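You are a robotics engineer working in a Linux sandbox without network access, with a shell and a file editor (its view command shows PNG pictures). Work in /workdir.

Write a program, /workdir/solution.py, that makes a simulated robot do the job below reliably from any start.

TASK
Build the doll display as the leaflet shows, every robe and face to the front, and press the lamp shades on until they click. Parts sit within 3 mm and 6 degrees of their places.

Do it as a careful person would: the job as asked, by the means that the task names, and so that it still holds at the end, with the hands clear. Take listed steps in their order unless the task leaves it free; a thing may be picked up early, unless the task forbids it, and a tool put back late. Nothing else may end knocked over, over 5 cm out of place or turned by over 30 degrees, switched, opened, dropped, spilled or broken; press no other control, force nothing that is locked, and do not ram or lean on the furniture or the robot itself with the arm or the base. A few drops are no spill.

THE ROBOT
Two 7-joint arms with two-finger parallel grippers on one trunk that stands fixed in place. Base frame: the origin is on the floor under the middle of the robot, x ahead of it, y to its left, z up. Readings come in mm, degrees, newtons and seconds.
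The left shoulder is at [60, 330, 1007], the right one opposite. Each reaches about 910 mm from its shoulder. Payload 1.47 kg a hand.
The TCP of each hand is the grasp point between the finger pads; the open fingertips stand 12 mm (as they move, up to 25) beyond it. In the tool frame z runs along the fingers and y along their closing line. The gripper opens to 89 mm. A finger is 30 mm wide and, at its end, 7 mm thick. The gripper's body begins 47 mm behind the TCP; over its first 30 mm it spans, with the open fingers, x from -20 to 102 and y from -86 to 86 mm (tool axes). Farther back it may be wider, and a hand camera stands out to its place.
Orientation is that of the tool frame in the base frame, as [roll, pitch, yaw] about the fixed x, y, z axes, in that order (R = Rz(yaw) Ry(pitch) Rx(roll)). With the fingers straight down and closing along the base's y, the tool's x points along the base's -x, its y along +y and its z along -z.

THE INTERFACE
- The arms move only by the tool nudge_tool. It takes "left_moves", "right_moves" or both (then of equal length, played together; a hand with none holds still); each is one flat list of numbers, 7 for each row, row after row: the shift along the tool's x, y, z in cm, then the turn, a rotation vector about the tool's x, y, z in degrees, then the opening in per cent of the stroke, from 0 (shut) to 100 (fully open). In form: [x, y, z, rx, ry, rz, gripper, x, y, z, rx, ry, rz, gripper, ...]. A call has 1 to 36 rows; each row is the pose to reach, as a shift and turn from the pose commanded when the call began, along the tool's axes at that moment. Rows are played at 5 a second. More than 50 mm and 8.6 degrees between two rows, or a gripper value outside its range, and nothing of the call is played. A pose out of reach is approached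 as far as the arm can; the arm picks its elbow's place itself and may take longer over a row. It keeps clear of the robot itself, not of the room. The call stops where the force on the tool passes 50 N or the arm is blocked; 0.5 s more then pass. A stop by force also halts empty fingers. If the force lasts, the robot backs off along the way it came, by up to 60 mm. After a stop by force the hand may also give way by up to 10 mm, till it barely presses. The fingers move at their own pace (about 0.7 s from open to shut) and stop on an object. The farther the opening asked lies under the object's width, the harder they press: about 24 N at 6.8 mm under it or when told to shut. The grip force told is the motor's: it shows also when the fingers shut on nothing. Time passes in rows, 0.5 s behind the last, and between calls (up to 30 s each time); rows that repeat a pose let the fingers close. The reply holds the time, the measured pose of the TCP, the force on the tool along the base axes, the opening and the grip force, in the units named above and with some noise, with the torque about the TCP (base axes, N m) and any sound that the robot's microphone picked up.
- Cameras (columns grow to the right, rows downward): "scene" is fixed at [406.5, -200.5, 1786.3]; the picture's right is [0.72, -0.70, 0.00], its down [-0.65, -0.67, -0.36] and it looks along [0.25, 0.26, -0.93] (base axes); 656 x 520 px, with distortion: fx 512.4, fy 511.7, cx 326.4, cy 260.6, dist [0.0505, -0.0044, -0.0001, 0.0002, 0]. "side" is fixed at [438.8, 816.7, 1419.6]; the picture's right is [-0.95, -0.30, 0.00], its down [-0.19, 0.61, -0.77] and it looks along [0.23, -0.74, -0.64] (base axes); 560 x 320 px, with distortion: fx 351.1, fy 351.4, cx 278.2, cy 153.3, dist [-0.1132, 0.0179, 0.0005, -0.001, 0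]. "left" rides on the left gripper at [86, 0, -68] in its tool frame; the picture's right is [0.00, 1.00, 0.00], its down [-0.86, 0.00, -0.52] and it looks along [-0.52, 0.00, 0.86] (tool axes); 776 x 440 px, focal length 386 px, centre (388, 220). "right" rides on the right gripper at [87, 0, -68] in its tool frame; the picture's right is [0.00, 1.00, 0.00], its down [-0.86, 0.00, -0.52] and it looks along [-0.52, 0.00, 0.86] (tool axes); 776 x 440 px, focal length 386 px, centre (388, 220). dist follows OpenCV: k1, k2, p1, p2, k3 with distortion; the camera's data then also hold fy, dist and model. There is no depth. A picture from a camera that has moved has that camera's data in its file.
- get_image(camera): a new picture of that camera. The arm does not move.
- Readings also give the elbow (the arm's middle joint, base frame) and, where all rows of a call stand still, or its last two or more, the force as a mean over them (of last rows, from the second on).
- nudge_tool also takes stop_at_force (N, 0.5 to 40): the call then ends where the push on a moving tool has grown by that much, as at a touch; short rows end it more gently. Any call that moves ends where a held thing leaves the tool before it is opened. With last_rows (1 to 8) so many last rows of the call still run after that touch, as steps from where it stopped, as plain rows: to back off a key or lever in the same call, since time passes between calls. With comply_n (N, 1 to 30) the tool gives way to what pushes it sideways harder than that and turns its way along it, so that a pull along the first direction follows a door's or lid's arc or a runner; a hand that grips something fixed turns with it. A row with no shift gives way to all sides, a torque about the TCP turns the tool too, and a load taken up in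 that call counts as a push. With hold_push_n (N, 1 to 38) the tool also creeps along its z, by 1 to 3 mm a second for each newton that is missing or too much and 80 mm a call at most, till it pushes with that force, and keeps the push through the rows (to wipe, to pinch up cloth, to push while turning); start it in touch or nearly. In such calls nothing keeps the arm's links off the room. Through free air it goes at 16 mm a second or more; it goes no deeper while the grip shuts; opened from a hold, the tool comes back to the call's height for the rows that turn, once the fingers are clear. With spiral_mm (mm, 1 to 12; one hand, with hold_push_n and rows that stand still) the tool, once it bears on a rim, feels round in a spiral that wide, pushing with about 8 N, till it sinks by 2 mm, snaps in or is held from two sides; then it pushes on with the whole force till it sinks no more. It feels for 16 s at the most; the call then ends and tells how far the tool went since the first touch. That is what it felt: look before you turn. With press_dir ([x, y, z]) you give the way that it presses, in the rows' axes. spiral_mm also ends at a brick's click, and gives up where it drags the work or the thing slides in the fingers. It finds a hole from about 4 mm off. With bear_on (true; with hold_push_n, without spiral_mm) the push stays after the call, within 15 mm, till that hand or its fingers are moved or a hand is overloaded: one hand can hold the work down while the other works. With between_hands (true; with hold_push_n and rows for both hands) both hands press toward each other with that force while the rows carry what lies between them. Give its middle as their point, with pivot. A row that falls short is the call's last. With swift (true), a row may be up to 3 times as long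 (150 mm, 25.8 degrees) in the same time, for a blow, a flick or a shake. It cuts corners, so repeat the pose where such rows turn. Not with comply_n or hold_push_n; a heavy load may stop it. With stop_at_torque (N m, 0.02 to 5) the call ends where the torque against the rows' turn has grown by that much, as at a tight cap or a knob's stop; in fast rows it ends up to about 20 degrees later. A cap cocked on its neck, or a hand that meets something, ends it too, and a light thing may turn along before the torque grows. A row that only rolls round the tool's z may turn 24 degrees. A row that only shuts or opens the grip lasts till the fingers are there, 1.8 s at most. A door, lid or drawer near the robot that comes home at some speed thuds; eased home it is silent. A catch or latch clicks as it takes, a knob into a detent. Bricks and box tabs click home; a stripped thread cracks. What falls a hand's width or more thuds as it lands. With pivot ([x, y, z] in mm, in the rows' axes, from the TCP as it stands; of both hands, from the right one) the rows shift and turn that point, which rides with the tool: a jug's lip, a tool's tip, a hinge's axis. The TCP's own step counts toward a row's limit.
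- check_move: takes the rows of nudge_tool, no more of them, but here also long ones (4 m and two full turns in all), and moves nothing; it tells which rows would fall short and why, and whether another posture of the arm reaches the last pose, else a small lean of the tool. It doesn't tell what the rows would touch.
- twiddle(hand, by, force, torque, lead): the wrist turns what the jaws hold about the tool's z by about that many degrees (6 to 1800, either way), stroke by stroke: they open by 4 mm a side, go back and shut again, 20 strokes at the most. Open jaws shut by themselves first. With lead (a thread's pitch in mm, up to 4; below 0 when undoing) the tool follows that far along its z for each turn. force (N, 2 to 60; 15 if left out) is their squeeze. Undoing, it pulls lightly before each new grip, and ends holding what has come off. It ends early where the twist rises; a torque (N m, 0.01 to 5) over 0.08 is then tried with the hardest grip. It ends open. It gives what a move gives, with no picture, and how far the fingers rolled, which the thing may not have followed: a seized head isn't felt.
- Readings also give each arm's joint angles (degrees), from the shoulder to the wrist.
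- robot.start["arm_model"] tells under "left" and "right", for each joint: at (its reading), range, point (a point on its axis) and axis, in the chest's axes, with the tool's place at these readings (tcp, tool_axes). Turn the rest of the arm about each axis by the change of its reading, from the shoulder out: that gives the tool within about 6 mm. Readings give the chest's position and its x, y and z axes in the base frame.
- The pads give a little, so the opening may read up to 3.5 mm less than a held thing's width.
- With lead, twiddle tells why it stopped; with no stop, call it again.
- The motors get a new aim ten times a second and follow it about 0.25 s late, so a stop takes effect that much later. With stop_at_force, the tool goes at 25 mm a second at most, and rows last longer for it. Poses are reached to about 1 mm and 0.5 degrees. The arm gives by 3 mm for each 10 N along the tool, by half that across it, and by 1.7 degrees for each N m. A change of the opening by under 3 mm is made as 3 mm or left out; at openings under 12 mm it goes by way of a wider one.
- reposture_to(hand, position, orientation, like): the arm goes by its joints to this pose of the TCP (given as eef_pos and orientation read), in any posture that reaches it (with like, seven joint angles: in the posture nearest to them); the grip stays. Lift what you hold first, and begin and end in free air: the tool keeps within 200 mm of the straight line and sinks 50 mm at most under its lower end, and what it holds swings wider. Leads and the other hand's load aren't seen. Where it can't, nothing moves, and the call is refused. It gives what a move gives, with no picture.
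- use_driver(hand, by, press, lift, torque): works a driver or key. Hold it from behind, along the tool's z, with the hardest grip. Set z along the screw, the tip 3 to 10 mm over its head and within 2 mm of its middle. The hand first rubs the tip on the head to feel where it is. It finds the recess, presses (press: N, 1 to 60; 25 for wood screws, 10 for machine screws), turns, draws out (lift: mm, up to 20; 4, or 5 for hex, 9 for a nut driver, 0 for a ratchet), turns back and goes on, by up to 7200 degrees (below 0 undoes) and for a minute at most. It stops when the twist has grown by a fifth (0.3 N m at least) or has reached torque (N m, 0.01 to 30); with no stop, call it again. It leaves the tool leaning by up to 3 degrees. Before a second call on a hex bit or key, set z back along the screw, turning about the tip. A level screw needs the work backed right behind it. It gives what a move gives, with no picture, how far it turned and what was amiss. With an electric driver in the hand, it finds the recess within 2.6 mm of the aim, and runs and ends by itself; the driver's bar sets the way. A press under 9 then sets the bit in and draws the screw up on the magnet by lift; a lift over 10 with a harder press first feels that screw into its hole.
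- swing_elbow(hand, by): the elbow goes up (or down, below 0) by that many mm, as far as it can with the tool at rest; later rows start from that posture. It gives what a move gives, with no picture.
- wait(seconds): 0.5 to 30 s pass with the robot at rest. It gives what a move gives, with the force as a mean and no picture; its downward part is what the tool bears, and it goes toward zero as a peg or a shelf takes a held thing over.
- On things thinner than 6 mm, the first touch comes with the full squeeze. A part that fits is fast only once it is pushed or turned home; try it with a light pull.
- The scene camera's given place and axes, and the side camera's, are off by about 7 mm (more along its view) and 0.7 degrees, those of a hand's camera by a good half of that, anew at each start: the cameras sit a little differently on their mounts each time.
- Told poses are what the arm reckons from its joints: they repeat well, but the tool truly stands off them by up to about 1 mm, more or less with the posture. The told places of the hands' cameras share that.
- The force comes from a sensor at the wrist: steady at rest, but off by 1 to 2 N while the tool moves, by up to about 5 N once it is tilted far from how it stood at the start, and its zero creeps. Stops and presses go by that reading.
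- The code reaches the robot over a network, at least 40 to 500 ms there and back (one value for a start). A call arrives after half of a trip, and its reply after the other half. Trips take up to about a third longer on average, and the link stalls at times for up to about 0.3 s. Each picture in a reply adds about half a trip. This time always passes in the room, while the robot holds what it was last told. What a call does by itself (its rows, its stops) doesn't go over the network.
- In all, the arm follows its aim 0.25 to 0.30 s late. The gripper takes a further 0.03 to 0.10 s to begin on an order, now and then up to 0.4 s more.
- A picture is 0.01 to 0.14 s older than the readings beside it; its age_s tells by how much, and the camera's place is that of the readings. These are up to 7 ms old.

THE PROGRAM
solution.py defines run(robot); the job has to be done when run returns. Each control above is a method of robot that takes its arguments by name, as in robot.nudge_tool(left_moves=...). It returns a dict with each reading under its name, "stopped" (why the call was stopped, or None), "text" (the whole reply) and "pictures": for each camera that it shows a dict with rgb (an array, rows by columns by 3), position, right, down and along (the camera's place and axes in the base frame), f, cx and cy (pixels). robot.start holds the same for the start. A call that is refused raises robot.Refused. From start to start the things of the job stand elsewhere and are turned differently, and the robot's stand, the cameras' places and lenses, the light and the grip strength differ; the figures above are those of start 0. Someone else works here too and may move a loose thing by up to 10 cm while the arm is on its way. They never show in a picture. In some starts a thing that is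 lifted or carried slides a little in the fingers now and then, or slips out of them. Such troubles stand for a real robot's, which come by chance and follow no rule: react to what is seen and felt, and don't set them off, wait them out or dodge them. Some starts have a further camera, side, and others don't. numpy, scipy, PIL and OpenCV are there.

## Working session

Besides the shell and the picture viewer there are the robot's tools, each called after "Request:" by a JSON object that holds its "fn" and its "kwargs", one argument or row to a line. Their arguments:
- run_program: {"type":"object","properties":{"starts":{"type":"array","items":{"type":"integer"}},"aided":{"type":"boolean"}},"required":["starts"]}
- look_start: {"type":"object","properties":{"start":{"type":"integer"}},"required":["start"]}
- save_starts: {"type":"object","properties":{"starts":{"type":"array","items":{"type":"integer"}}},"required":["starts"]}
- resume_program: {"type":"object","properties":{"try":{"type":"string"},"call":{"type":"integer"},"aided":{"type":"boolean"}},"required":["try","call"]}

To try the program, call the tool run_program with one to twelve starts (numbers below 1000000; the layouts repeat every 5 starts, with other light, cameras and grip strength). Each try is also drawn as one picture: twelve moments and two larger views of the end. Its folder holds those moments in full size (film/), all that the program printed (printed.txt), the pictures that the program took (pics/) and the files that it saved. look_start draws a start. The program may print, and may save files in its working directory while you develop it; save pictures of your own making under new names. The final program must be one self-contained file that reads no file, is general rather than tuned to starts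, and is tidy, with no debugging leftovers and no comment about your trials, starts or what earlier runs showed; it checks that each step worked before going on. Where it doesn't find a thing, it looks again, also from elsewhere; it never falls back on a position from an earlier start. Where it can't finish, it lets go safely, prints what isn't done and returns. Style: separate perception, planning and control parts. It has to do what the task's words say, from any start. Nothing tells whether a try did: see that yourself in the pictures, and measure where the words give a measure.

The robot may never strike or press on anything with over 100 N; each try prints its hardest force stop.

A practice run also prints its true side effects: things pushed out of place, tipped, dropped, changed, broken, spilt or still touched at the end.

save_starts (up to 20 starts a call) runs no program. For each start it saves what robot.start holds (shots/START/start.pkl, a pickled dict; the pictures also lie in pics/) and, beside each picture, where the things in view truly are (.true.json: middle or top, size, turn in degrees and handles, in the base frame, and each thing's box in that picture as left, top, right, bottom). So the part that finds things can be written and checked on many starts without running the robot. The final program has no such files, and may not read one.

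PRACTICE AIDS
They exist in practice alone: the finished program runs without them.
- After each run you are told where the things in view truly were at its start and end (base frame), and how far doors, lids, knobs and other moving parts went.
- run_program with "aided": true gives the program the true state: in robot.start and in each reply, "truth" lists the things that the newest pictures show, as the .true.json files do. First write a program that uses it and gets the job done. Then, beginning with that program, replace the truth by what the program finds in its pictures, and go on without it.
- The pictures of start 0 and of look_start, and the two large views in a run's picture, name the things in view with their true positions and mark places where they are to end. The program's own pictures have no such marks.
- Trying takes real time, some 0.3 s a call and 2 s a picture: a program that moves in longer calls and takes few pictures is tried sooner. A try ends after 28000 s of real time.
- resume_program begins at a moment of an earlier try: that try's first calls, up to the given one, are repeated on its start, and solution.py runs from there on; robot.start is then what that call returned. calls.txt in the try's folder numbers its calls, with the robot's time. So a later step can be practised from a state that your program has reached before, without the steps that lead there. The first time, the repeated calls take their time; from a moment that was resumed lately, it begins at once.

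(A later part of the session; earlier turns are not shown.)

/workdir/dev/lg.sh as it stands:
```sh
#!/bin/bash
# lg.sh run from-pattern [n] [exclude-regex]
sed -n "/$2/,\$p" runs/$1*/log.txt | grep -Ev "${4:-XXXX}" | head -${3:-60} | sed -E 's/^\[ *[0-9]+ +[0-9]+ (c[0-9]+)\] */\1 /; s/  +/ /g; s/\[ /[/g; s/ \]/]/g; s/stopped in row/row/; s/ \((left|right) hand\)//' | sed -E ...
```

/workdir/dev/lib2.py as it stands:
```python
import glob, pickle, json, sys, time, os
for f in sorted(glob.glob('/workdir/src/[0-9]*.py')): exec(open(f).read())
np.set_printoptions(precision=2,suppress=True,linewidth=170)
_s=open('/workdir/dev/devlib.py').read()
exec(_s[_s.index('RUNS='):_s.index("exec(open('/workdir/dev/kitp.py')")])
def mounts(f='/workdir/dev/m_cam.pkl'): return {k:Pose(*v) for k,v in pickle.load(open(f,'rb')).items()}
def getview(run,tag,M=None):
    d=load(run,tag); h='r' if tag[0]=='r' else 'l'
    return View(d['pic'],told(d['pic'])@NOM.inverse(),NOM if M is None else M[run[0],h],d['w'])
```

Request:
{"fn": "run_program", "kwargs": {
  "starts": [1],
  "aided": true
}}

```text
start 1: the program ran to its end; ended at 3505 s after 2224 calls; force stops 0; side effects: doll screen block tipped; doll screen block on the floor; doll screen0 on the floor; doll screen1 on the floor; doll tree0 is still touched; picture: runs/024_start1/film.png
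truly, at the start (base frame, mm): black dais middle [729.0, 48.0, 755.0], turned -88.0 degrees; red step middle [563.0, 41.0, 765.0], turned -97.0 degrees; gold screen leaf middle [702.0, 354.0, 823.0], turned 4.0 degrees; gold screen leaf middle [705.0, 309.0, 823.0], turned 4.0 degrees; gold screen leaf middle [709.0, 256.0, 823.0], turned 4.0 degrees; blue doll body middle [822.0, -155.0, 763.0], turned -72.0 degrees; tall-hatted doll head middle [694.0, -243.0, 779.0], turned -94.0 degrees; purple doll body middle [614.0, -245.0, 763.0], turned -119.0 degrees; crowned doll head middle [691.0, -187.0, 773.0], turned -76.0 degrees; pink doll body middle [814.0, -265.0, 760.0], turned -77.0 degrees; bare doll head middle [748.0, -268.0, 771.0], turned -103.0 degrees; yellow doll body middle [558.0, -162.0, 760.0], turned -117.0 degrees; bare doll head middle [741.0, -156.0, 771.0], turned -67.0 degrees; green doll body middle [624.0, -327.0, 760.0], turned -97.0 degrees; bare doll head middle [745.0, -212.0, 771.0], turned -85.0 degrees; black lamp stem middle [568.0, 281.0, 785.0], turned -109.0 degrees
truly, at the end (base frame, mm): black dais middle [730.0, 48.0, 755.0], turned -88.0 degrees; red step middle [756.0, 49.0, 785.0], turned -88.0 degrees; gold screen leaf middle [539.0, -288.0, 3.0], turned -38.0 degrees; gold screen leaf middle [301.0, 38.0, 3.0], turned 71.0 degrees; gold screen leaf middle [802.0, -43.0, 810.0], turned 93.0 degrees; blue doll body middle [755.0, 91.0, 823.0], turned -87.0 degrees; tall-hatted doll head middle [755.0, 91.0, 863.0], turned -81.0 degrees; purple doll body middle [758.0, 8.0, 823.0], turned -87.0 degrees; crowned doll head middle [758.0, 8.0, 856.0], turned -89.0 degrees; pink doll body middle [682.0, 106.0, 780.0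], turned -87.0 degrees; bare doll head middle [686.0, -13.0, 807.0], turned -86.0 degrees; yellow doll body middle [684.0, 47.0, 780.0], turned -88.0 degrees; bare doll head middle [682.0, 106.0, 807.0], turned -89.0 degrees; green doll body middle [687.0, -13.0, 780.0], turned -88.0 degrees; bare doll head middle [685.0, 47.0, 807.0], turned -86.0 degrees; black lamp stem middle [751.0, 159.0, 823.0], turned -141.0 degrees
right leaf: the dais isn't where it was
right leaf: the right leaf isn't where it was
right leaf: the right leaf isn't where it was
right leaf: the right leaf isn't where it was
right leaf: the right leaf isn't where it was
right leaf: the right leaf isn't where it was
right leaf: the right leaf isn't where it was
Not done: right leaf
left leaf: the left leaf isn't where it was
left leaf: the left leaf isn't where it was
left leaf: the left leaf isn't where it was
left leaf: the left leaf isn't where it was
left leaf: the left leaf isn't where it was
left leaf: the left leaf isn't where it was
left leaf: the left leaf isn't where it was
Not done: left leaf
middle leaf: the middle leaf isn't where it was
middle leaf: the middle leaf isn't where it was
middle leaf: the middle leaf isn't where it was
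middle leaf: the middle leaf isn't where it was
middle leaf: the middle leaf isn't where it was
middle leaf: the middle leaf isn't where it was
middle leaf: the middle leaf isn't where it was
Not done: middle leaf
green tree: it can't be made out in the fingers
green tree: it can't be made out in the fingers
green tree: it can't be made out in the fingers
green tree: it can't be made out in the fingers
green tree: it can't be made out in the fingers
green tree: it can't be made out in the fingers
green tree: it can't be made out in the fingers
Not done: green tree
```

View /workdir/runs/024_start1/film.png

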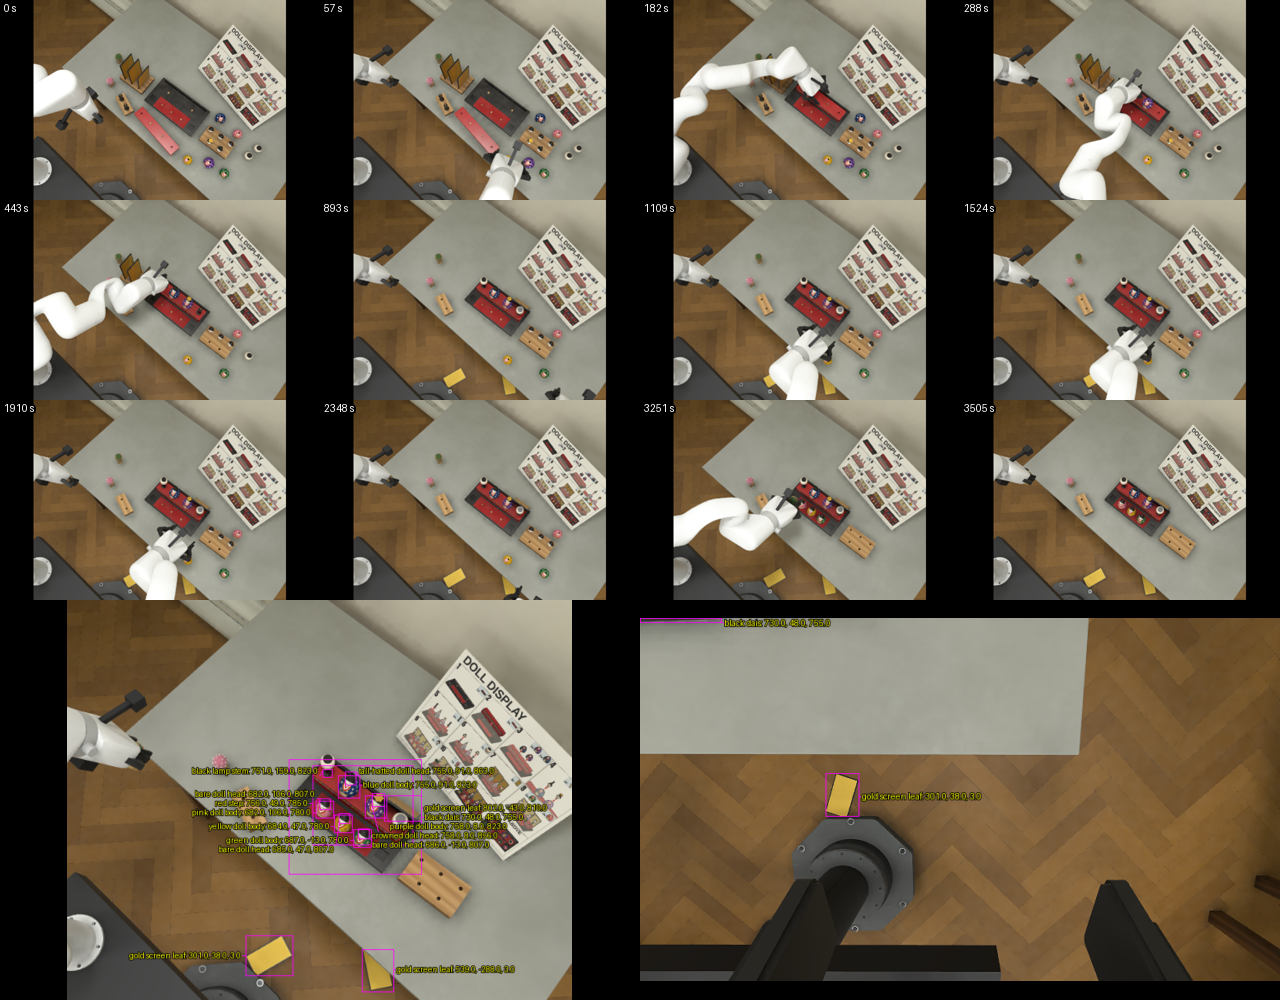

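```bash
cd /workdir && W=190 dev/lg.sh 024 "===== right leaf" 50
```

```text
c344 ===== right leaf
c344 plan right leaf left (-86,42) (2,45) dais [801.3 -38.2 746.] -177.8 grip [-1.7 0. 152.6] [180. -45. 180.]
c351 look 79 l [709.7 251.2 939.5] (-86,42) w88.8 ag77
c351 fit right leaf [79] OK 0.98/205 d [0.1 -2. -0.] [0. -2.4 0.2] at [709.1 258.5 746.] [0.2 -5.2 94.3] TRUE d[0.2 1.5] foot 746 yaw 94 tilt 6
c354 look 80 l [711. 243.4 897.9] (-86,40) w88.8 ag80
c354 fit right leaf [80] OK 0.93/357 d [0.1 1.9 0.2] [0. -0.8 -0.1] at [709.2 260.3 746.2] [0.2 -6. 94.2] TRUE d[-0. 0.7] foot 746 yaw 94 tilt 6
c356 fingers 0 w85.8 [710.7 243.3 898.3] F [1. -0.2 -0.5]
c358 look 81 l [711. 241. 920.] (-86,39) w85.8 ag79
c358 fit right leaf held [81] OK 0.93/430 d [-0.9 -2.8 -0.1] [0.4 1. 0.1] at [708.8 255.5 767.6] [0.5 -5. 94.4] TRUE d[1. 0.2] foot 767 yaw 94 tilt 5
c361 look 82 l [761.7 -40.7 1050.5] (2,44) w85.8 ag62
c361 fit right leaf held [82] OK 0.89/416 d [0.9 0.2 -0.3] [-0. 0.5 0.1] at [762.1 -39.3 897.] [-0.4 0.8 -177.7] TRUE d[-0.1 0.9] foot 896 yaw -178 tilt 1
c361 fit dais [82] OK 0.64/115 d [0.4 -1.1 -0.1] [-0. 0. -0.] at [730.3 48. 739.9] [-0. 0. 2.2] TRUE d[-0.3 -0.] foot 740 yaw 2 tilt 0
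c364 nudge l 28 {'saf': 3} [802.2 -39. 1049.3] F [1.2 0.9 -1.2] w85.8 row 3: FORCE
c365 look 83 l [802.2 -39. 1049.3] (2,44) w85.8 ag3
c365 fit right leaf held [83] OK 0.88/406 d [-1.8 0. -0.4] [-0. -0.7 -0.] at [799.3 -38.4 895.5] [-0.1 -0.6 -177.9] TRUE d[-0. 0.5] foot 895 yaw -178 tilt 1
c365 fit dais [82, 83] FAIL 0.57/165 d [-0. -0.1 -0.] [-0. 0. 0.] at [730.3 48. 740.] [-0. 0. 2.2] TRUE d[-0.3 0.] foot 740 yaw 2 tilt 0
c365 fit dais [82, 83] FAIL 0.57/165 d [-0. -0.1 -0.] [-0. 0. 0.] at [730.3 48. 740.] [-0. 0. 2.2] TRUE d[-0.3 0.] foot 740 yaw 2 tilt 0
c365 PRINT right leaf: the dais isn't where it was
c366 SWING WITH LOAD
c370 look 84 l [551.6 396.9 1029.8] (0,31) w85.8 ag94
c374 look 85 l [654.3 358.2 1066.2] (10,45) w85.8 ag51
c378 look 86 l [485.3 300.4 987.3] (-10,52) w85.8 ag57
c382 look 87 l [522.3 157.2 1030.5] (-15,31) w85.8 ag95
c383 SWING WITH LOAD
c387 look 88 l [693.9 89.9 987.] (-65,35) w85.8 ag90
c388 SWING WITH LOAD
c392 look 89 l [595.5 84.6 971.] (5,55) w85.8 ag71
c395 SWING WITH LOAD
c401 look 90 r [545.2 -399.4 1041.9] (0,31) w88.8 ag100
c405 look 91 r [645.5 -358.7 1022.3] (-10,45) w88.8 ag36
c408 look 92 r [475.9 -304.3 996.9] (10,52) w88.8 ag64
c412 look 93 r [516.7 -160.6 1041.9] (15,31) w88.8 ag100
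c415 look 94 r [693.3 -96.6 997.6] (65,35) w88.8 ag90
c420 look 95 r [585. -85.3 978.9] (-5,55) w88.8 ag74
c420 find dais True [730. 48.4 740.] [0. 0. 2.1]
c420 find rack False
c420 find head block True [718.8 -213.2 740.] [0. 0. 3.3]
c420 find stem block True [557.4 254.6 740.] [0. 0. -20.]
c420 find step True [756. 49.1 760.] [0. 0. 2.2]
c420 find blue body True [754.6 90.9 800.] [0. 0. 2.5]
c420 find purple body True [757.6 7.5 800.] [0. 0. 2.6]
c420 find hatted head True [754.8 90.6 831.] [0. 0. 9.1]
c420 find crowned head True [757.6 7.9 831.] [0. 0. 0.9]
c420 find right stem False
c420 find left stem True [752.3 159.3 787.] [0. 0. 2.6]
c420 find left shade True [751.1 159.1 850.] [0. 0. 3.]
c420 find right shade False
c420 find left leaf False
c420 find middle leaf False
c420 find pink body True [813.8 -265.1 740.] [0. 0. 11.9]
```

```bash
cd /workdir && grep "=====" runs/024*/log.txt; tail -1 runs/024*/log.txt; grep -n "sound\|heard" runs/024*/log.txt | cut -c1-200 | head; W=190 dev/lg.sh 024 "===== pink body" 64 "fingers"
```

```text
[  76   67 c52] ===== step
[ 165  182 c118] ===== blue body
[ 193  220 c143] ===== purple body
[ 220  255 c168] ===== hatted head
[ 245  287 c190] ===== crowned head
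[ 270  318 c212] ===== right stem
[ 299  354 c237] ===== left stem
[ 327  392 c263] ===== left shade
[ 375  453 c304] ===== right shade
[ 422  510 c344] ===== right leaf
[1075 1203 c792] ===== left leaf
[1650 1879 c1212] ===== middle leaf
[2232 2555 c1630] ===== pink body
[2273 2620 c1655] ===== yellow body
[2309 2664 c1688] ===== green body
[2349 2710 c1723] ===== left bare head
[2373 2740 c1745] ===== middle bare head
[2400 2775 c1770] ===== right bare head
[2424 2808 c1795] ===== green tree
[3202 3504 c2224] END
257:[ 371  448 c300]    nudge l 28 {'stop_at_force': 21} [745.1 158.7 912.5] F [0.9 1.3 3. ]  w0.0 heard: snap | stopped in row 20 (left hand): FORCE; the commanded pose now lies on the row's line, as
288:[ 418  505 c340]    nudge r 28 {'stop_at_force': 21} [752.7 -59.5 912.3] F [ 0.  -0.4  2.5]  w0.0 heard: snap | stopped in row 23 (right hand): FORCE; the commanded pose now lies on the row's line
c1630 ===== pink body
c1630 plan pink body right (3,40) (-7,40) dais [681.2 106.5 760.] 2.3 grip [-3.8 0.6 29.3] [180. -40. -9.]
c1636 look 359 r [809.4 -265.1 815.1] (3,40) w52.9 ag82
c1636 fit pink body [359] OK 0.95/185 d [0.8 0. 0.] [0. 0. 0.2] at [814.3 -264.8 740.] [0. 0. 12.3] TRUE d[-0.3 -0.2] foot 740 yaw 13 tilt 0
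c1639 look 360 r [810.5 -265.2 769.8] (3,40) w52.9 ag84
c1639 fit pink body [360] OK 0.85/198 d [0.2 0.1 0.] [0. -0. 0.] at [814.5 -264.8 740.] [0. -0. 12.3] TRUE d[-0.5 -0.2] foot 740 yaw 13 tilt 0
c1643 look 361 r [810.7 -264.4 788.2] (3,40) w42.9 ag83
c1643 fit pink body held [361] OK 0.72/156 d [0.7 0.3 0.1] [-0.1 -0.3 -0.2] at [815. -264.3 758.7] [-0. -0.2 12.2] TRUE d[0.1 0.4] foot 759 yaw 13 tilt 0
c1646 look 362 r [636.4 111.7 806.9] (-7,39) w42.9 ag98
c1646 fit pink body held [362] OK 0.85/183 d [0.1 0.2 0.3] [0.3 -0.1 0.1] at [640.5 111.3 777.7] [0.4 0.2 2.5] TRUE d[-0.6 0.8] foot 777 yaw 3 tilt 1
c1646 fit dais [362] OK 0.95/268 d [0.8 -0.4 -0.8] [-0. -0. -0.1] at [730.3 47.9 739.2] [-0. -0. 2.2] TRUE d[-0.3 0.1] foot 740 yaw 2 tilt 0
c1650 look 363 r [678. 106.8 806.3] (-7,40) w42.9 ag87
c1650 fit pink body held [363] OK 0.83/178 d [-0.1 0.1 0.1] [0.1 0.2 0.1] at [682.3 106.2 777.2] [-0. -0. 2.] TRUE d[-0.3 0.8] foot 777 yaw 3 tilt 0
c1650 fit dais [362, 363] OK 0.95/440 d [-0. 0. -0.8] [-0. -0. -0.] at [730.3 48. 739.2] [-0. -0. 2.2] TRUE d[-0.3 0.] foot 740 yaw 2 tilt 0
c1650 insert pink body goal [677.7 106.7 789.1]
c1652 nudge r 24 {'saf': 6} [677.9 106.4 789.5] F [0.7 -0.2 1.3] w42.9 row 17: FORCE
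c1652 inserted, tool-goal [0.2 -0.3 0.4] F [0.7 -0.2 1.3]
c1655 look 364 r [677.2 106.7 835.5] (-7,40) w52.9 ag87
c1655 fit pink body [364] OK 0.90/175 d [-0.4 0.1 0.] [0. 0.1 0.] at [681.8 105.9 760.4] [0. 0. 2.] TRUE d[0.2 0.1] foot 760 yaw 3 tilt 0
c1655 PLACED pink body seated True turn -0.1
c1655 ===== yellow body
c1655 plan yellow body right (27,45) (56,45) dais [684.1 46. 760.] 2.2 grip [-3.2 -4.5 28.9] [180. -45. 54.]
c1661 look 365 r [552.6 -164.8 814.6] (27,45) w52.9 ag76
c1661 fit yellow body [365] OK 0.96/200 d [0.1 0.3 -0.] [0. 0. 0.] at [558.5 -162.4 740.] [0. 0. -27.1] TRUE d[-0.5 0.4] foot 740 yaw -27 tilt 0
c1664 look 366 r [553.5 -165.1 768.9] (27,45) w52.9 ag87
c1664 fit yellow body [366] OK 0.80/219 d [0.2 -0. -0.] [-0. 0. -0.1] at [558.7 -162.4 740.] [-0. 0. -27.1] TRUE d[-0.7 0.4] foot 740 yaw -27 tilt 0
c1668 look 367 r [554.3 -165.1 787.6] (27,45) w41.4 ag83
c1668 fit yellow body held [367] OK 0.75/179 d [0.7 0.4 -0.1] [0.5 -0.1 -0.2] at [559.5 -162.4 758.5] [0.5 -0.1 -27.3] TRUE d[-0.4 -0.5] foot 759 yaw -27 tilt 0
c1671 REFUSED reposture_to it found no way there; nothing moved
c1672 REFUSED reposture_to it found no way there; nothing moved
c1673 REFUSED reposture_to it found no way there; nothing moved
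c1674 SWING WITH LOAD
c1675 REFUSED reposture_to it found no way there; nothing moved
c1676 SWING WITH LOAD
c1679 look 368 r [658.2 7.2 810.9] (57,45) w41.4 ag52
c1679 fit yellow body held [368] OK 0.72/171 d [0.2 0.2 0.2] [0.1 -0.1 -0.1] at [661.5 12.2 782.] [0.2 -0.1 2.4] TRUE d[-0.5 0.9] foot 783 yaw 3 tilt 0
c1679 fit dais [368] OK 0.94/189 d [0.2 0.1 -1.2] [-0. -0. -0.1] at [730.3 47.8 738.8] [-0. -0. 2.1] TRUE d[-0.3 0.2] foot 740 yaw 2 tilt 0
c1683 look 369 r [681.4 40.7 805.8] (56,44) w41.4 ag60
c1683 fit yellow body held [369] OK 0.78/184 d [-0.2 -0.1 0.5] [-0.3 0.4 0.2] at [684.5 45.4 777.4] [-0.2 0.4 2.2] TRUE d[-0.7 0.5] foot 777 yaw 3 tilt 0
c1683 fit dais [368, 369] OK 0.95/366 d [-0. 0.5 -1.3] [-0. -0. -0.] at [730.3 48.4 738.7] [-0. -0. 2.1] TRUE d[-0.3 -0.4] foot 740 yaw 2 tilt 0
c1683 insert yellow body goal [681. 41.8 788.3]
c1685 nudge r 24 {'saf': 6} [681.1 41.5 788.7] F [0.7 -0.5 0.6] w41.4 row 17: FORCE
c1685 inserted, tool-goal [0.1 -0.3 0.4] F [0.7 -0.5 0.6]
c1688 look 370 r [681.1 42.3 835.3] (56,45) w52.9 ag64
c1688 fit yellow body [370] OK 0.94/195 d [-0.1 -0.1 0.1] [-0.2 0.2 -0.1] at [684.3 46.3 760.4] [-0. 0.2 2.2] TRUE d[-0.4 -0.4] foot 760 yaw 3 tilt 0
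c1688 PLACED yellow body seated True turn 0.0
c1688 ===== green body
c1688 plan green body right (47,45) (56,45) dais [686.6 -13.6 760.] 2.1 grip [-3.2 -4.5 28.9] [180. -45. 54.]
c1694 look 371 r [619.5 -330.8 815.] (47,45) w52.9 ag129
c1694 fit green body [371] OK 0.88/182 d [0.4 0.2 -0.] [-0. 0. -0.1] at [624.4 -326.7 740.] [-0. 0. -7.5] TRUE d[-0.4 -0.3] foot 740 yaw -7 tilt 0
c1697 look 372 r [620.2 -330.8 769.3] (47,45) w52.9 ag125
c1697 fit green body [372] OK 0.74/201 d [-0. -0. 0.] [-0. 0. -0.] at [624.4 -326.7 740.] [-0. 0. -7.5] TRUE d[-0.4 -0.3] foot 740 yaw -7 tilt 0
c1701 look 373 r [620.4 -331.1 788.4] (47,45) w42.2 ag127
c1701 fit green body held [373] OK 0.69/168 d [-0. 0.1 -0.3] [0.3 -0.2 -0.2] at [624.5 -326.7 758.7] [0.3 -0.2 -7.7] TRUE d[-0.5 -0.2] foot 759 yaw -7 tilt 0
c1704 look 374 r [661. -51.7 806.8] (56,44) w42.2 ag105
c1704 fit green body held [374] OK 0.69/170 d [-0.3 -0.4 1.5] [-0.9 0.7 0.2] at [663.9 -47.3 778.6] [-1. 0.8 2.1] TRUE d[-0.2 -0.] foot 777 yaw 3 tilt 0
c1704 fit dais [374] OK 0.94/159 d [0.2 0.8 -0.6] [0. -0. 0.] at [730.5 48.8 739.4] [0. -0. 2.2] TRUE d[-0.5 -0.8] foot 740 yaw 2 tilt 0
c1708 look 375 r [683.4 -17.7 804.8] (56,46) w42.2 ag103
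c1708 fit green body held [375] OK 0.71/172 d [-0. -0. 0.2] [-0.1 0.1 0.1] at [686.7 -12.8 776.9] [-0.2 -0. 2.5] TRUE d[0.3 -0.2] foot 775 yaw 3 tilt 1
c1708 fit dais [374, 375] OK 0.81/284 d [-0.3 -0.1 -0.1] [-0.1 -0. 0.1] at [730.2 48.7 739.9] [-0.1 -0. 2.3] TRUE d[-0.2 -0.7] foot 740 yaw 2 tilt 0
c1708 insert green body goal [683.4 -18. 787.9]
c1710 nudge r 24 {'saf': 6} [683.3 -18. 797.8] F [0.6 -0.9 -0.1] w42.2 row 9: FORCE
c1711 inserted, tool-goal [-0.2 -0.2 18.8] F [1.1 -0.2 0.]
c1714 look 376 r [660.8 -52. 810.5] (56,46) w42.2 ag107
```

```bash
cd /workdir && python3 dev/show.py 024 83,84,85,86,87,88 0.7 2
```

```text
(no output)
```

View /tmp/a.png

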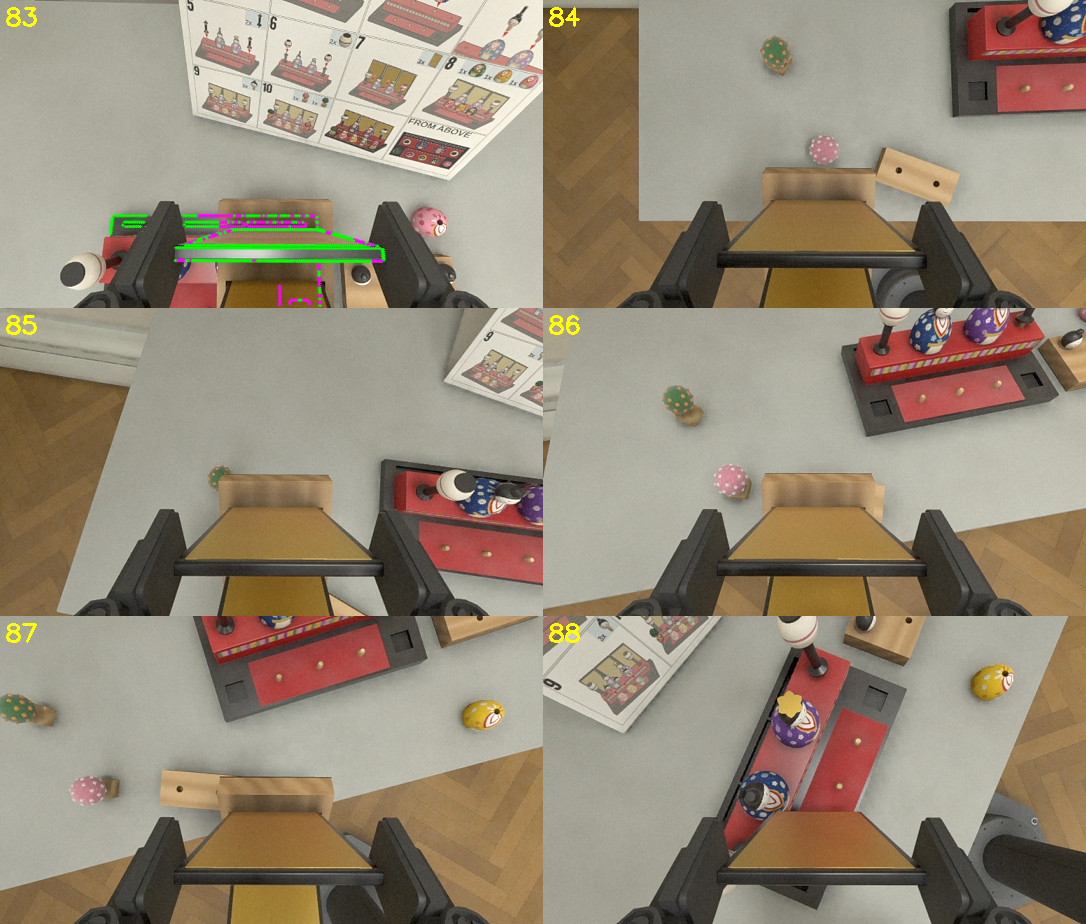

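```bash
cd /workdir && W=175 dev/lg.sh 024 "c1714.*look 376" 80 "fingers|look|fit dais|REFUSED"
```

```text
c1714 fit green body held [376] OK 0.71/172 d [-0. -0.1 0.1] [-0.2 0.1 0.1] at [664. -47.1 782.7] [-0. 0.2 2.5] TRUE d[-0.1 0.1] foot 781 yaw 3 tilt 1
c1718 fit green body held [377] OK 0.70/172 d [-0. 0.1 0.1] [0.1 0. 0.1] at [686.6 -13.2 777.2] [0.2 0.2 2.2] TRUE d[0.3 0.2] foot 775 yaw 3 tilt 1
c1718 insert green body goal [683. -18.4 787.7]
c1720 nudge r 24 {'saf': 6} [682.6 -18.3 789.7] F [0.5 -0.4 0.8] w42.2 row 16: FORCE
c1720 inserted, tool-goal [-0.4 0.1 2.] F [0.5 -0.4 0.8]
c1723 fit green body [378] OK 0.89/183 d [-0.2 0.2 -1.1] [-0.1 0.3 -0.1] at [685.9 -13. 760.9] [0. 0.1 2.] TRUE d[0.1 0.1] foot 760 yaw 3 tilt 0
c1723 PLACED green body seated True turn -0.1
c1723 ===== left bare head
c1723 plan left bare head right (67,45) (47,45) pink body [681.4 106.9 784.] 2.1 grip [-4.6 -4.6 46.2] [180. -45. 45.]
c1726 fit left bare head [379] OK 0.74/85 d [0.5 0.1 -0.] [0. 0. -0.] at [741.5 -155.7 748.4] [0. 0. 22.] TRUE d[0.5 -0.3] foot 748 yaw 23 tilt 0
c1729 fit left bare head [380] OK 0.80/121 d [0.1 0. -0.1] [0. 0. 0.] at [741.6 -155.7 748.3] [0. 0. 22.] TRUE d[0.4 -0.3] foot 748 yaw 23 tilt 0
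c1733 fit left bare head held [381] OK 0.88/116 d [0.1 0.4 -0.1] [0.5 -0.3 1.7] at [741.6 -155.5 770.9] [0.5 -0.3 23.7] TRUE d[0.4 -0.3] foot 771 yaw 23 tilt 0
c1736 fit left bare head held [382] OK 0.82/106 d [-0.1 -0.3 -1.] [0.1 -0.1 0.1] at [653.7 78.7 804.4] [0.4 -0.2 2.] TRUE d[0.4 0.5] foot 805 yaw 1 tilt 0
c1736 fit pink body [382] OK 0.96/173 d [0.2 -0.4 0.] [-0. 0. -0.1] at [681.6 106.4 760.] [-0. 0. 1.9] TRUE d[0.4 -0.4] foot 760 yaw 3 tilt 0
c1740 fit left bare head held [383] OK 0.85/111 d [0.2 0.3 0.3] [0.4 -0.2 0.] at [681.9 107.4 804.9] [0.6 -0.2 2.] TRUE d[0.2 -0.2] foot 805 yaw 1 tilt 1
c1740 fit pink body [382, 383] OK 0.97/203 d [0.1 0. 0.] [-0. 0. -0.] at [681.6 106.5 760.] [-0. 0. 1.9] TRUE d[0.4 -0.5] foot 760 yaw 3 tilt 0
c1740 insert left bare head goal [677.2 102.2 831.3]
c1742 nudge r 27 {'saf': 6} [677.4 102.3 831.] F [0.9 -0.4 1.] w25.2 row 22: FORCE
c1742 inserted, tool-goal [0.2 0.1 -0.3] F [0.9 -0.4 1.]
c1745 fit left bare head [384] OK 0.80/92 d [-0.1 0.8 -0.1] [2.2 -0. 0.7] at [682. 107.4 783.6] [2.3 -0.5 2.7] TRUE d[0.1 -0.5] foot 784 yaw 1 tilt 0
c1745 PLACED left bare head seated True turn 0.7
c1745 ===== middle bare head
c1745 plan middle bare head right (3,45) (2,45) yellow body [684.3 47.5 784.] 2.1 grip [-6.5 0. 46.2] [180. -45. 0.]
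c1751 fit middle bare head [385] OK 0.74/84 d [0.5 -0.3 -0.9] [0. 0. -0.1] at [745.2 -211.9 747.5] [0. 0. 3.1] TRUE d[-0.2 -0.1] foot 748 yaw 5 tilt 0
c1754 fit middle bare head [386] OK 0.68/102 d [-0.1 -0. -0.] [-0. -0. 0.1] at [745.1 -211.9 748.4] [-0. -0. 3.1] TRUE d[-0.1 -0.1] foot 748 yaw 5 tilt 0
c1758 fit middle bare head held [387] OK 0.78/101 d [-0.3 -0.3 -0.9] [0. 0.1 0.1] at [744.9 -212.1 770.6] [0. 0.1 3.3] TRUE d[0. 0.1] foot 771 yaw 5 tilt 0
c1761 fit middle bare head held [388] OK 0.76/98 d [0. -0. -0.1] [-0. -0.1 0.1] at [644. 46.6 805.] [-0.1 -0. 2.] TRUE d[-0. 0.3] foot 806 yaw 4 tilt 0
c1761 fit yellow body [388] OK 0.97/177 d [-0. -1. 0.] [0. 0. -0.] at [684.2 46.5 760.] [0. 0. 2.1] TRUE d[-0.2 -0.5] foot 760 yaw 3 tilt 0
c1765 fit middle bare head held [389] OK 0.81/105 d [0. 0. 0.3] [0. 0. 0.1] at [684.3 46.3 805.5] [-0.1 0. 2.1] TRUE d[-0.3 -0.3] foot 806 yaw 4 tilt 0
c1765 fit yellow body [388, 389] OK 0.93/198 d [0. -0.1 0.] [-0. 0. -0.2] at [684.2 46.5 760.] [-0. 0. 1.9] TRUE d[-0.2 -0.5] foot 760 yaw 3 tilt 0
c1765 insert middle bare head goal [677.6 46.2 831.2]
c1767 nudge r 27 {'saf': 6} [677.9 46.5 830.9] F [0.6 -0.3 1.1] w25.2 row 21: FORCE
c1767 inserted, tool-goal [0.3 0.3 -0.3] F [0.6 -0.3 1.1]
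c1770 fit middle bare head [390] OK 0.74/86 d [0. 0. -0.] [-0. -0. 0.2] at [684.6 46.7 783.7] [-0.1 -0. 2.3] TRUE d[0.4 0.3] foot 784 yaw 4 tilt 0
c1770 PLACED middle bare head seated True turn 0.2
c1770 ===== right bare head
c1770 plan right bare head right (-14,45) (2,45) green body [686.8 -13.3 784.] 2.1 grip [-6.5 0. 46.2] [180. -45. 0.]
c1776 fit right bare head [391] OK 0.66/76 d [-0.4 0. -0.8] [0. 0. -0.1] at [747.8 -267.8 747.6] [0. 0. -14.6] TRUE d[0.2 -0.2] foot 748 yaw -13 tilt 0
c1779 fit right bare head [392] OK 0.72/109 d [0.2 -0.1 -0.2] [0. 0. 0.] at [748.1 -267.9 748.2] [0. 0. -14.6] TRUE d[-0.1 -0.1] foot 748 yaw -13 tilt 0
c1783 fit right bare head held [393] OK 0.82/105 d [-0.5 0.1 -1.1] [-0. 0.3 0.1] at [747.5 -267.5 770.8] [-0. 0.3 -14.5] TRUE d[0.4 0.6] foot 771 yaw -13 tilt 0
c1786 fit right bare head held [394] OK 0.77/98 d [0.1 0.1 -0.] [0.1 -0.2 0.1] at [647.5 -14.7 804.4] [0.1 -0.1 2.1] TRUE d[-0.4 0.8] foot 805 yaw 4 tilt 0
c1786 fit green body [394] OK 0.96/176 d [-0.3 -0.4 0.] [0. 0. 0.] at [686.5 -13.6 760.] [0. 0. 2.1] TRUE d[-0.5 0.6] foot 760 yaw 3 tilt 0
c1790 fit right bare head held [395] OK 0.79/104 d [0.1 -0. 1.6] [-0. 0.2 0.] at [686.4 -13.3 806.] [-0.1 0.1 2.] TRUE d[-0.4 0.3] foot 805 yaw 4 tilt 0
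c1790 fit green body [394, 395] OK 0.95/203 d [-0.1 -0. 0.] [-0. 0. -0.] at [686.5 -13.7 760.] [-0. 0. 2.1] TRUE d[-0.5 0.7] foot 760 yaw 3 tilt 0
c1790 insert right bare head goal [680. -13.9 829.9]
c1792 nudge r 27 {'saf': 6} [680.2 -13.6 830.8] F [0.5 -0.4 0.9] w25.2 row 20: FORCE
c1792 inserted, tool-goal [0.2 0.3 0.9] F [0.5 -0.4 0.9]
c1795 fit right bare head [396] OK 0.67/77 d [-0.1 -0.1 -0.] [0. -0. 0.1] at [686.5 -13.5 784.9] [-0. 0.1 2.1] TRUE d[-0.5 0.5] foot 784 yaw 4 tilt 0
c1795 PLACED right bare head seated True turn 0.0
c1795 ===== green tree
c1795 plan green tree left (-59,40) (-25,40) dais [679.7 168.3 752.] 2.1 grip [-4.5 2.3 56.6] [180. -40. -27.]
c1802 fit green tree [397] OK 0.78/152 d [-0.4 -0.5 0.] [0. -0. 0.1] at [722.1 449.6 740.] [0. -0. -31.7] 
c1805 fit green tree [398] OK 0.61/168 d [0.1 -0.1 0.] [0. 0. -0.] at [722.1 449.5 740.] [0. 0. -31.7] 
c1809 fit green tree held [399] OK 0.64/172 d [0.4 -0.1 0.9] [0.1 -0.1 0.] at [722.7 449.6 756.9] [0.2 -0.1 -31.6] 
c1812 fit green tree held [400] OK 0.61/164 d [0. 0.1 0.1] [0.1 -0. 0.] at [643.1 185.3 773.9] [0.2 0. 2.2] 
c1816 fit green tree held [401] FAIL 0.58/156 d [0. -0. 0.1] [-0. -0. -0.] at [678.7 168.6 765.9] [0.1 0.1 2.1] 
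c1816 fit green tree held [401] FAIL 0.58/156 d [0. -0. 0.1] [-0. -0. -0.] at [678.7 168.6 765.9] [0.1 0.1 2.1] 
c1819 SWING WITH LOAD
c1828 SWING WITH LOAD
c1837 SWING WITH LOAD
c1842 SWING WITH LOAD
c1849 SWING WITH LOAD
c1873 find dais True [730. 48.6 740.] [0. 0. 2.2]
c1873 find rack False
c1873 find head block True [718.8 -213.3 740.] [0. 0. 3.3]
c1873 find stem block True [557.9 254.5 740.] [0. 0. -19.8]
c1873 find step True [756. 49.3 760.] [0. 0. 2.2]
c1873 find blue body True [754.4 90.9 800.] [0. 0. 0.6]
c1873 find purple body True [757.5 7.7 800.] [0. 0. 3.7]
c1873 find hatted head True [754.8 90.7 831.] [0. 0. 9.5]
c1873 find crowned head True [757.5 8. 831.] [0. 0. 0.9]
c1873 find right stem False
c1873 find left stem True [751.2 159. 787.] [0. 0. 3.6]
c1873 find left shade True [751.2 159.2 850.] [0. 0. 7.3]
c1873 find right shade False
c1873 find right leaf False
c1873 find left leaf False
c1873 find middle leaf False
c1873 find pink body True [681.7 106.6 760.] [0. 0. 1.6]
c1873 find yellow body True [684.3 46.8 760.] [0. 0. 3.3]
```

```bash
cd /workdir && W=175 dev/lg.sh 024 "===== hatted" 32 "look|fit dais|REFUSED|fit blue|fit purple"; W=175 dev/lg.sh 024 "===== right shade" 22 "look|fit dais|REFUSED|fingers"
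```

```text
c168 ===== hatted head
c168 plan hatted head right (-2,45) (2,45) blue body [753.7 92.3 831.] 2.2 grip [-6.5 0. 46.2] [180. -45. 0.]
c171 fit hatted head [39] OK 0.84/96 d [0.6 -1.4 -0.4] [0. 0. -2.8] at [694.5 -244.2 748.] [0. 0. -4.5] TRUE d[-0.5 1.2] foot 748 yaw -4 tilt 0
c174 fit hatted head [40] OK 0.80/136 d [-0. 1.2 -0.1] [-0. 0.1 -0.1] at [694.4 -243. 748.3] [-0. 0.1 -4.6] TRUE d[-0.4 0.] foot 748 yaw -4 tilt 0
c176 fingers 0 w25.2 [687.8 -241.6 794.9] F [0.2 -0.4 -0.2]
c178 fit hatted head held [41] OK 0.86/131 d [0.1 0.9 0.9] [-0.2 0.7 0.] at [694.6 -241.7 773.1] [-0.2 0.7 -4.6] TRUE d[0. -0.4] foot 772 yaw -4 tilt 0
c181 fit hatted head held [42] OK 0.86/131 d [-0.2 -0.2 -0.] [-0.2 0.2 0.6] at [713.3 90.9 852.2] [0. 0.2 2.6] TRUE d[-0.4 1.1] foot 852 yaw 3 tilt 1
c185 fit hatted head held [43] OK 0.84/130 d [0.3 -0. 1.] [-0.1 -0.3 -0.2] at [754.9 91.6 853.4] [0.1 -0.3 1.7] TRUE d[-0.7 0.4] foot 852 yaw 2 tilt 1
c185 insert hatted head goal [747. 90.7 875.6]
c187 nudge r 27 {'saf': 6} [747.1 90.6 876.9] F [-0.1 -0.2 0.8] w25.2 row 21: FORCE
c187 inserted, tool-goal [0.1 -0.1 1.3] F [-0.1 -0.2 0.8]
c188 fingers 35 w35.5 [747.1 90.6 876.9] F [0.3 -0.1 0.1]
c190 fit hatted head [44] OK 0.87/101 d [-0. 0. -0.] [-0.1 0.2 0.] at [754.5 90.9 832.3] [-0.2 0.2 2.2] TRUE d[-0.6 -0.] foot 831 yaw 3 tilt 0
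c190 PLACED hatted head seated True turn 0.2
c190 ===== crowned head
c190 plan crowned head right (13,45) (2,45) purple body [757.8 7. 831.] 2.2 grip [-6.5 0. 46.2] [180. -45. 0.]
c193 fit crowned head [45] OK 0.84/111 d [0.5 -0.1 -0.] [0. 0. 0.6] at [691.7 -187.2 748.4] [0. 0. 13.7] TRUE d[-0.7 0.2] foot 748 yaw 14 tilt 0
c196 fit crowned head [46] OK 0.82/137 d [0.1 0.5 -0.5] [-0. 0. 0.2] at [691.8 -186.7 747.9] [-0. 0. 13.9] TRUE d[-0.8 -0.3] foot 748 yaw 14 tilt 0
c198 fingers 0 w25.2 [685.3 -188.5 794.4] F [0.2 -0.3 -0.1]
c200 fit crowned head held [47] OK 0.84/130 d [-0.5 -0. -0.4] [0.5 0.5 0.2] at [691.6 -186.4 770.8] [0.5 0.5 14.1] TRUE d[0.2 -0.4] foot 771 yaw 14 tilt 0
c203 fit crowned head held [48] OK 0.83/130 d [-0.5 0. -0.2] [0.1 0.6 0.1] at [716.2 5.6 852.] [0.2 0.7 2.5] TRUE d[0.5 -0.6] foot 852 yaw 3 tilt 0
c207 fit crowned head held [49] OK 0.84/130 d [0.5 0. -0.] [-0. -0.6 0.] at [757.4 8.4 852.8] [0. -0.6 2.] TRUE d[-0.1 -0.4] foot 853 yaw 2 tilt 1
c207 insert crowned head goal [750.5 8.4 877.6]
c209 nudge r 28 {'saf': 6} [750.3 9. 876.9] F [0.1 -0.5 0.4] w25.2 row 23: FORCE
c209 inserted, tool-goal [-0.2 0.6 -0.7] F [0.1 -0.5 0.4]
c210 fingers 35 w35.5 [750.3 9. 876.9] F [0.4 -0.3 -0.3]
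c212 fit crowned head [50] OK 0.78/106 d [-0.1 -0. 0.] [0. 0.1 0.1] at [756.7 9.1 830.3] [0.2 0.2 2.1] TRUE d[0.2 -0.1] foot 831 yaw 2 tilt 0
c212 PLACED crowned head seated True turn -0.0
c212 ===== right stem
c212 plan right stem right (-1,30) (11,30) step [759.4 -58.8 787.] -6.8 grip [-17.3 -5.6 51.6] [180. -30. 18.]
c218 fit right stem [51] OK 1.00/60 d [0.2 -0.7 -0.] [0. 0. -0.] at [549.8 227.4 749.] [0. 0. -19.1] 
c221 fit right stem [52] OK 0.99/106 d [0.4 0.4 -0.] [-0. 0. -0.] at [550.2 227.7 749.] [-0. 0. -19.1] 
c304 ===== right shade
c304 plan right shade right (2,45) (2,45) right stem [760.2 -59.5 850.] 83.2 grip [-1. 6. 31.7] [-180. -45. -81.]
c311 fit right shade [71] OK 0.99/165 d [-0.1 0. 0.] [0. 0. 0.] at [761.9 -362.7 740.] [0. 0. 82.6] 
c314 fit right shade [72] OK 0.88/203 d [0. 0.1 0.] [0. 0. -0.] at [762. -362.6 740.] [0. 0. 82.6] 
c318 fit right shade held [73] OK 0.89/182 d [-0.2 0.1 -0.1] [0.4 0. -0.5] at [762. -362.5 756.8] [0.4 0. 82.1] 
c321 fit right shade held [74] OK 0.81/167 d [-0. 0.1 0.1] [0. -0.2 0.] at [721.4 -62.2 864.4] [0. -0.1 82.9] 
c321 fit right stem [74] OK 1.00/57 d [-0.3 -0.4 -0.] [0. -0. -0.] at [760. -59.8 787.] [0. -0. 1.9] 
c325 fit right shade held [75] OK 0.80/163 d [0. 0.1 0.1] [-0. -0.2 0.] at [760.2 -59.5 865.1] [0. -0.3 83.] 
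c325 fit right stem [74, 75] OK 1.00/57 d [-0. -0. -0.] [-0. -0. -0.] at [759.9 -59.9 787.] [-0. -0. 1.9] 
c325 insert right shade goal [753.7 -60.2 881.9]
c327 nudge r 23 {'saf': 6} [754.1 -60.4 883.2] F [-0.3 0.1 1.] w34.8 row 17: FORCE
c327 inserted, tool-goal [0.4 -0.2 1.3] F [-0.3 0.1 1.]
c330 fit right shade [76] OK 0.91/153 d [-0.2 -0. 0.] [0.3 0.3 -4.] at [760.5 -60.1 851.4] [-0.3 0.2 79.4] 
c330 PLACED right shade seated True turn 0.0
c336 fit right shade [77] OK 0.99/151 d [-0.5 -0.2 2.1] [-0.5 1.1 2.5] at [759.9 -60.3 852.1] [-0.5 1.1 0.9] 
c339 nudge r 12 {'saf': 2} [752.9 -60.3 913.9] F [0.3 -0.2 0.9] w0.0 row 6: FORCE
c340 nudge r 28 {'saf': 21} [752.7 -59.5 912.3] F [0. -0.4 2.5] w0.0 heard: snap | row 23: FORCE
c344 fit right shade [78] OK 0.98/168 d [0.2 0.5 0.5] [-0.2 0.3 0.1] at [760.1 -59.8 850.5] [-0.2 0.3 1.] 
c344 PLACED right shade seated True turn 0.0
c344 ===== right leaf
c344 plan right leaf left (-86,42) (2,45) dais [801.3 -38.2 746.] -177.8 grip [-1.7 0. 152.6] [180. -45. 180.]
c351 fit right leaf [79] OK 0.98/205 d [0.1 -2. -0.] [0. -2.4 0.2] at [709.1 258.5 746.] [0.2 -5.2 94.3] TRUE d[0.2 1.5] foot 746 yaw 94 tilt 6
```

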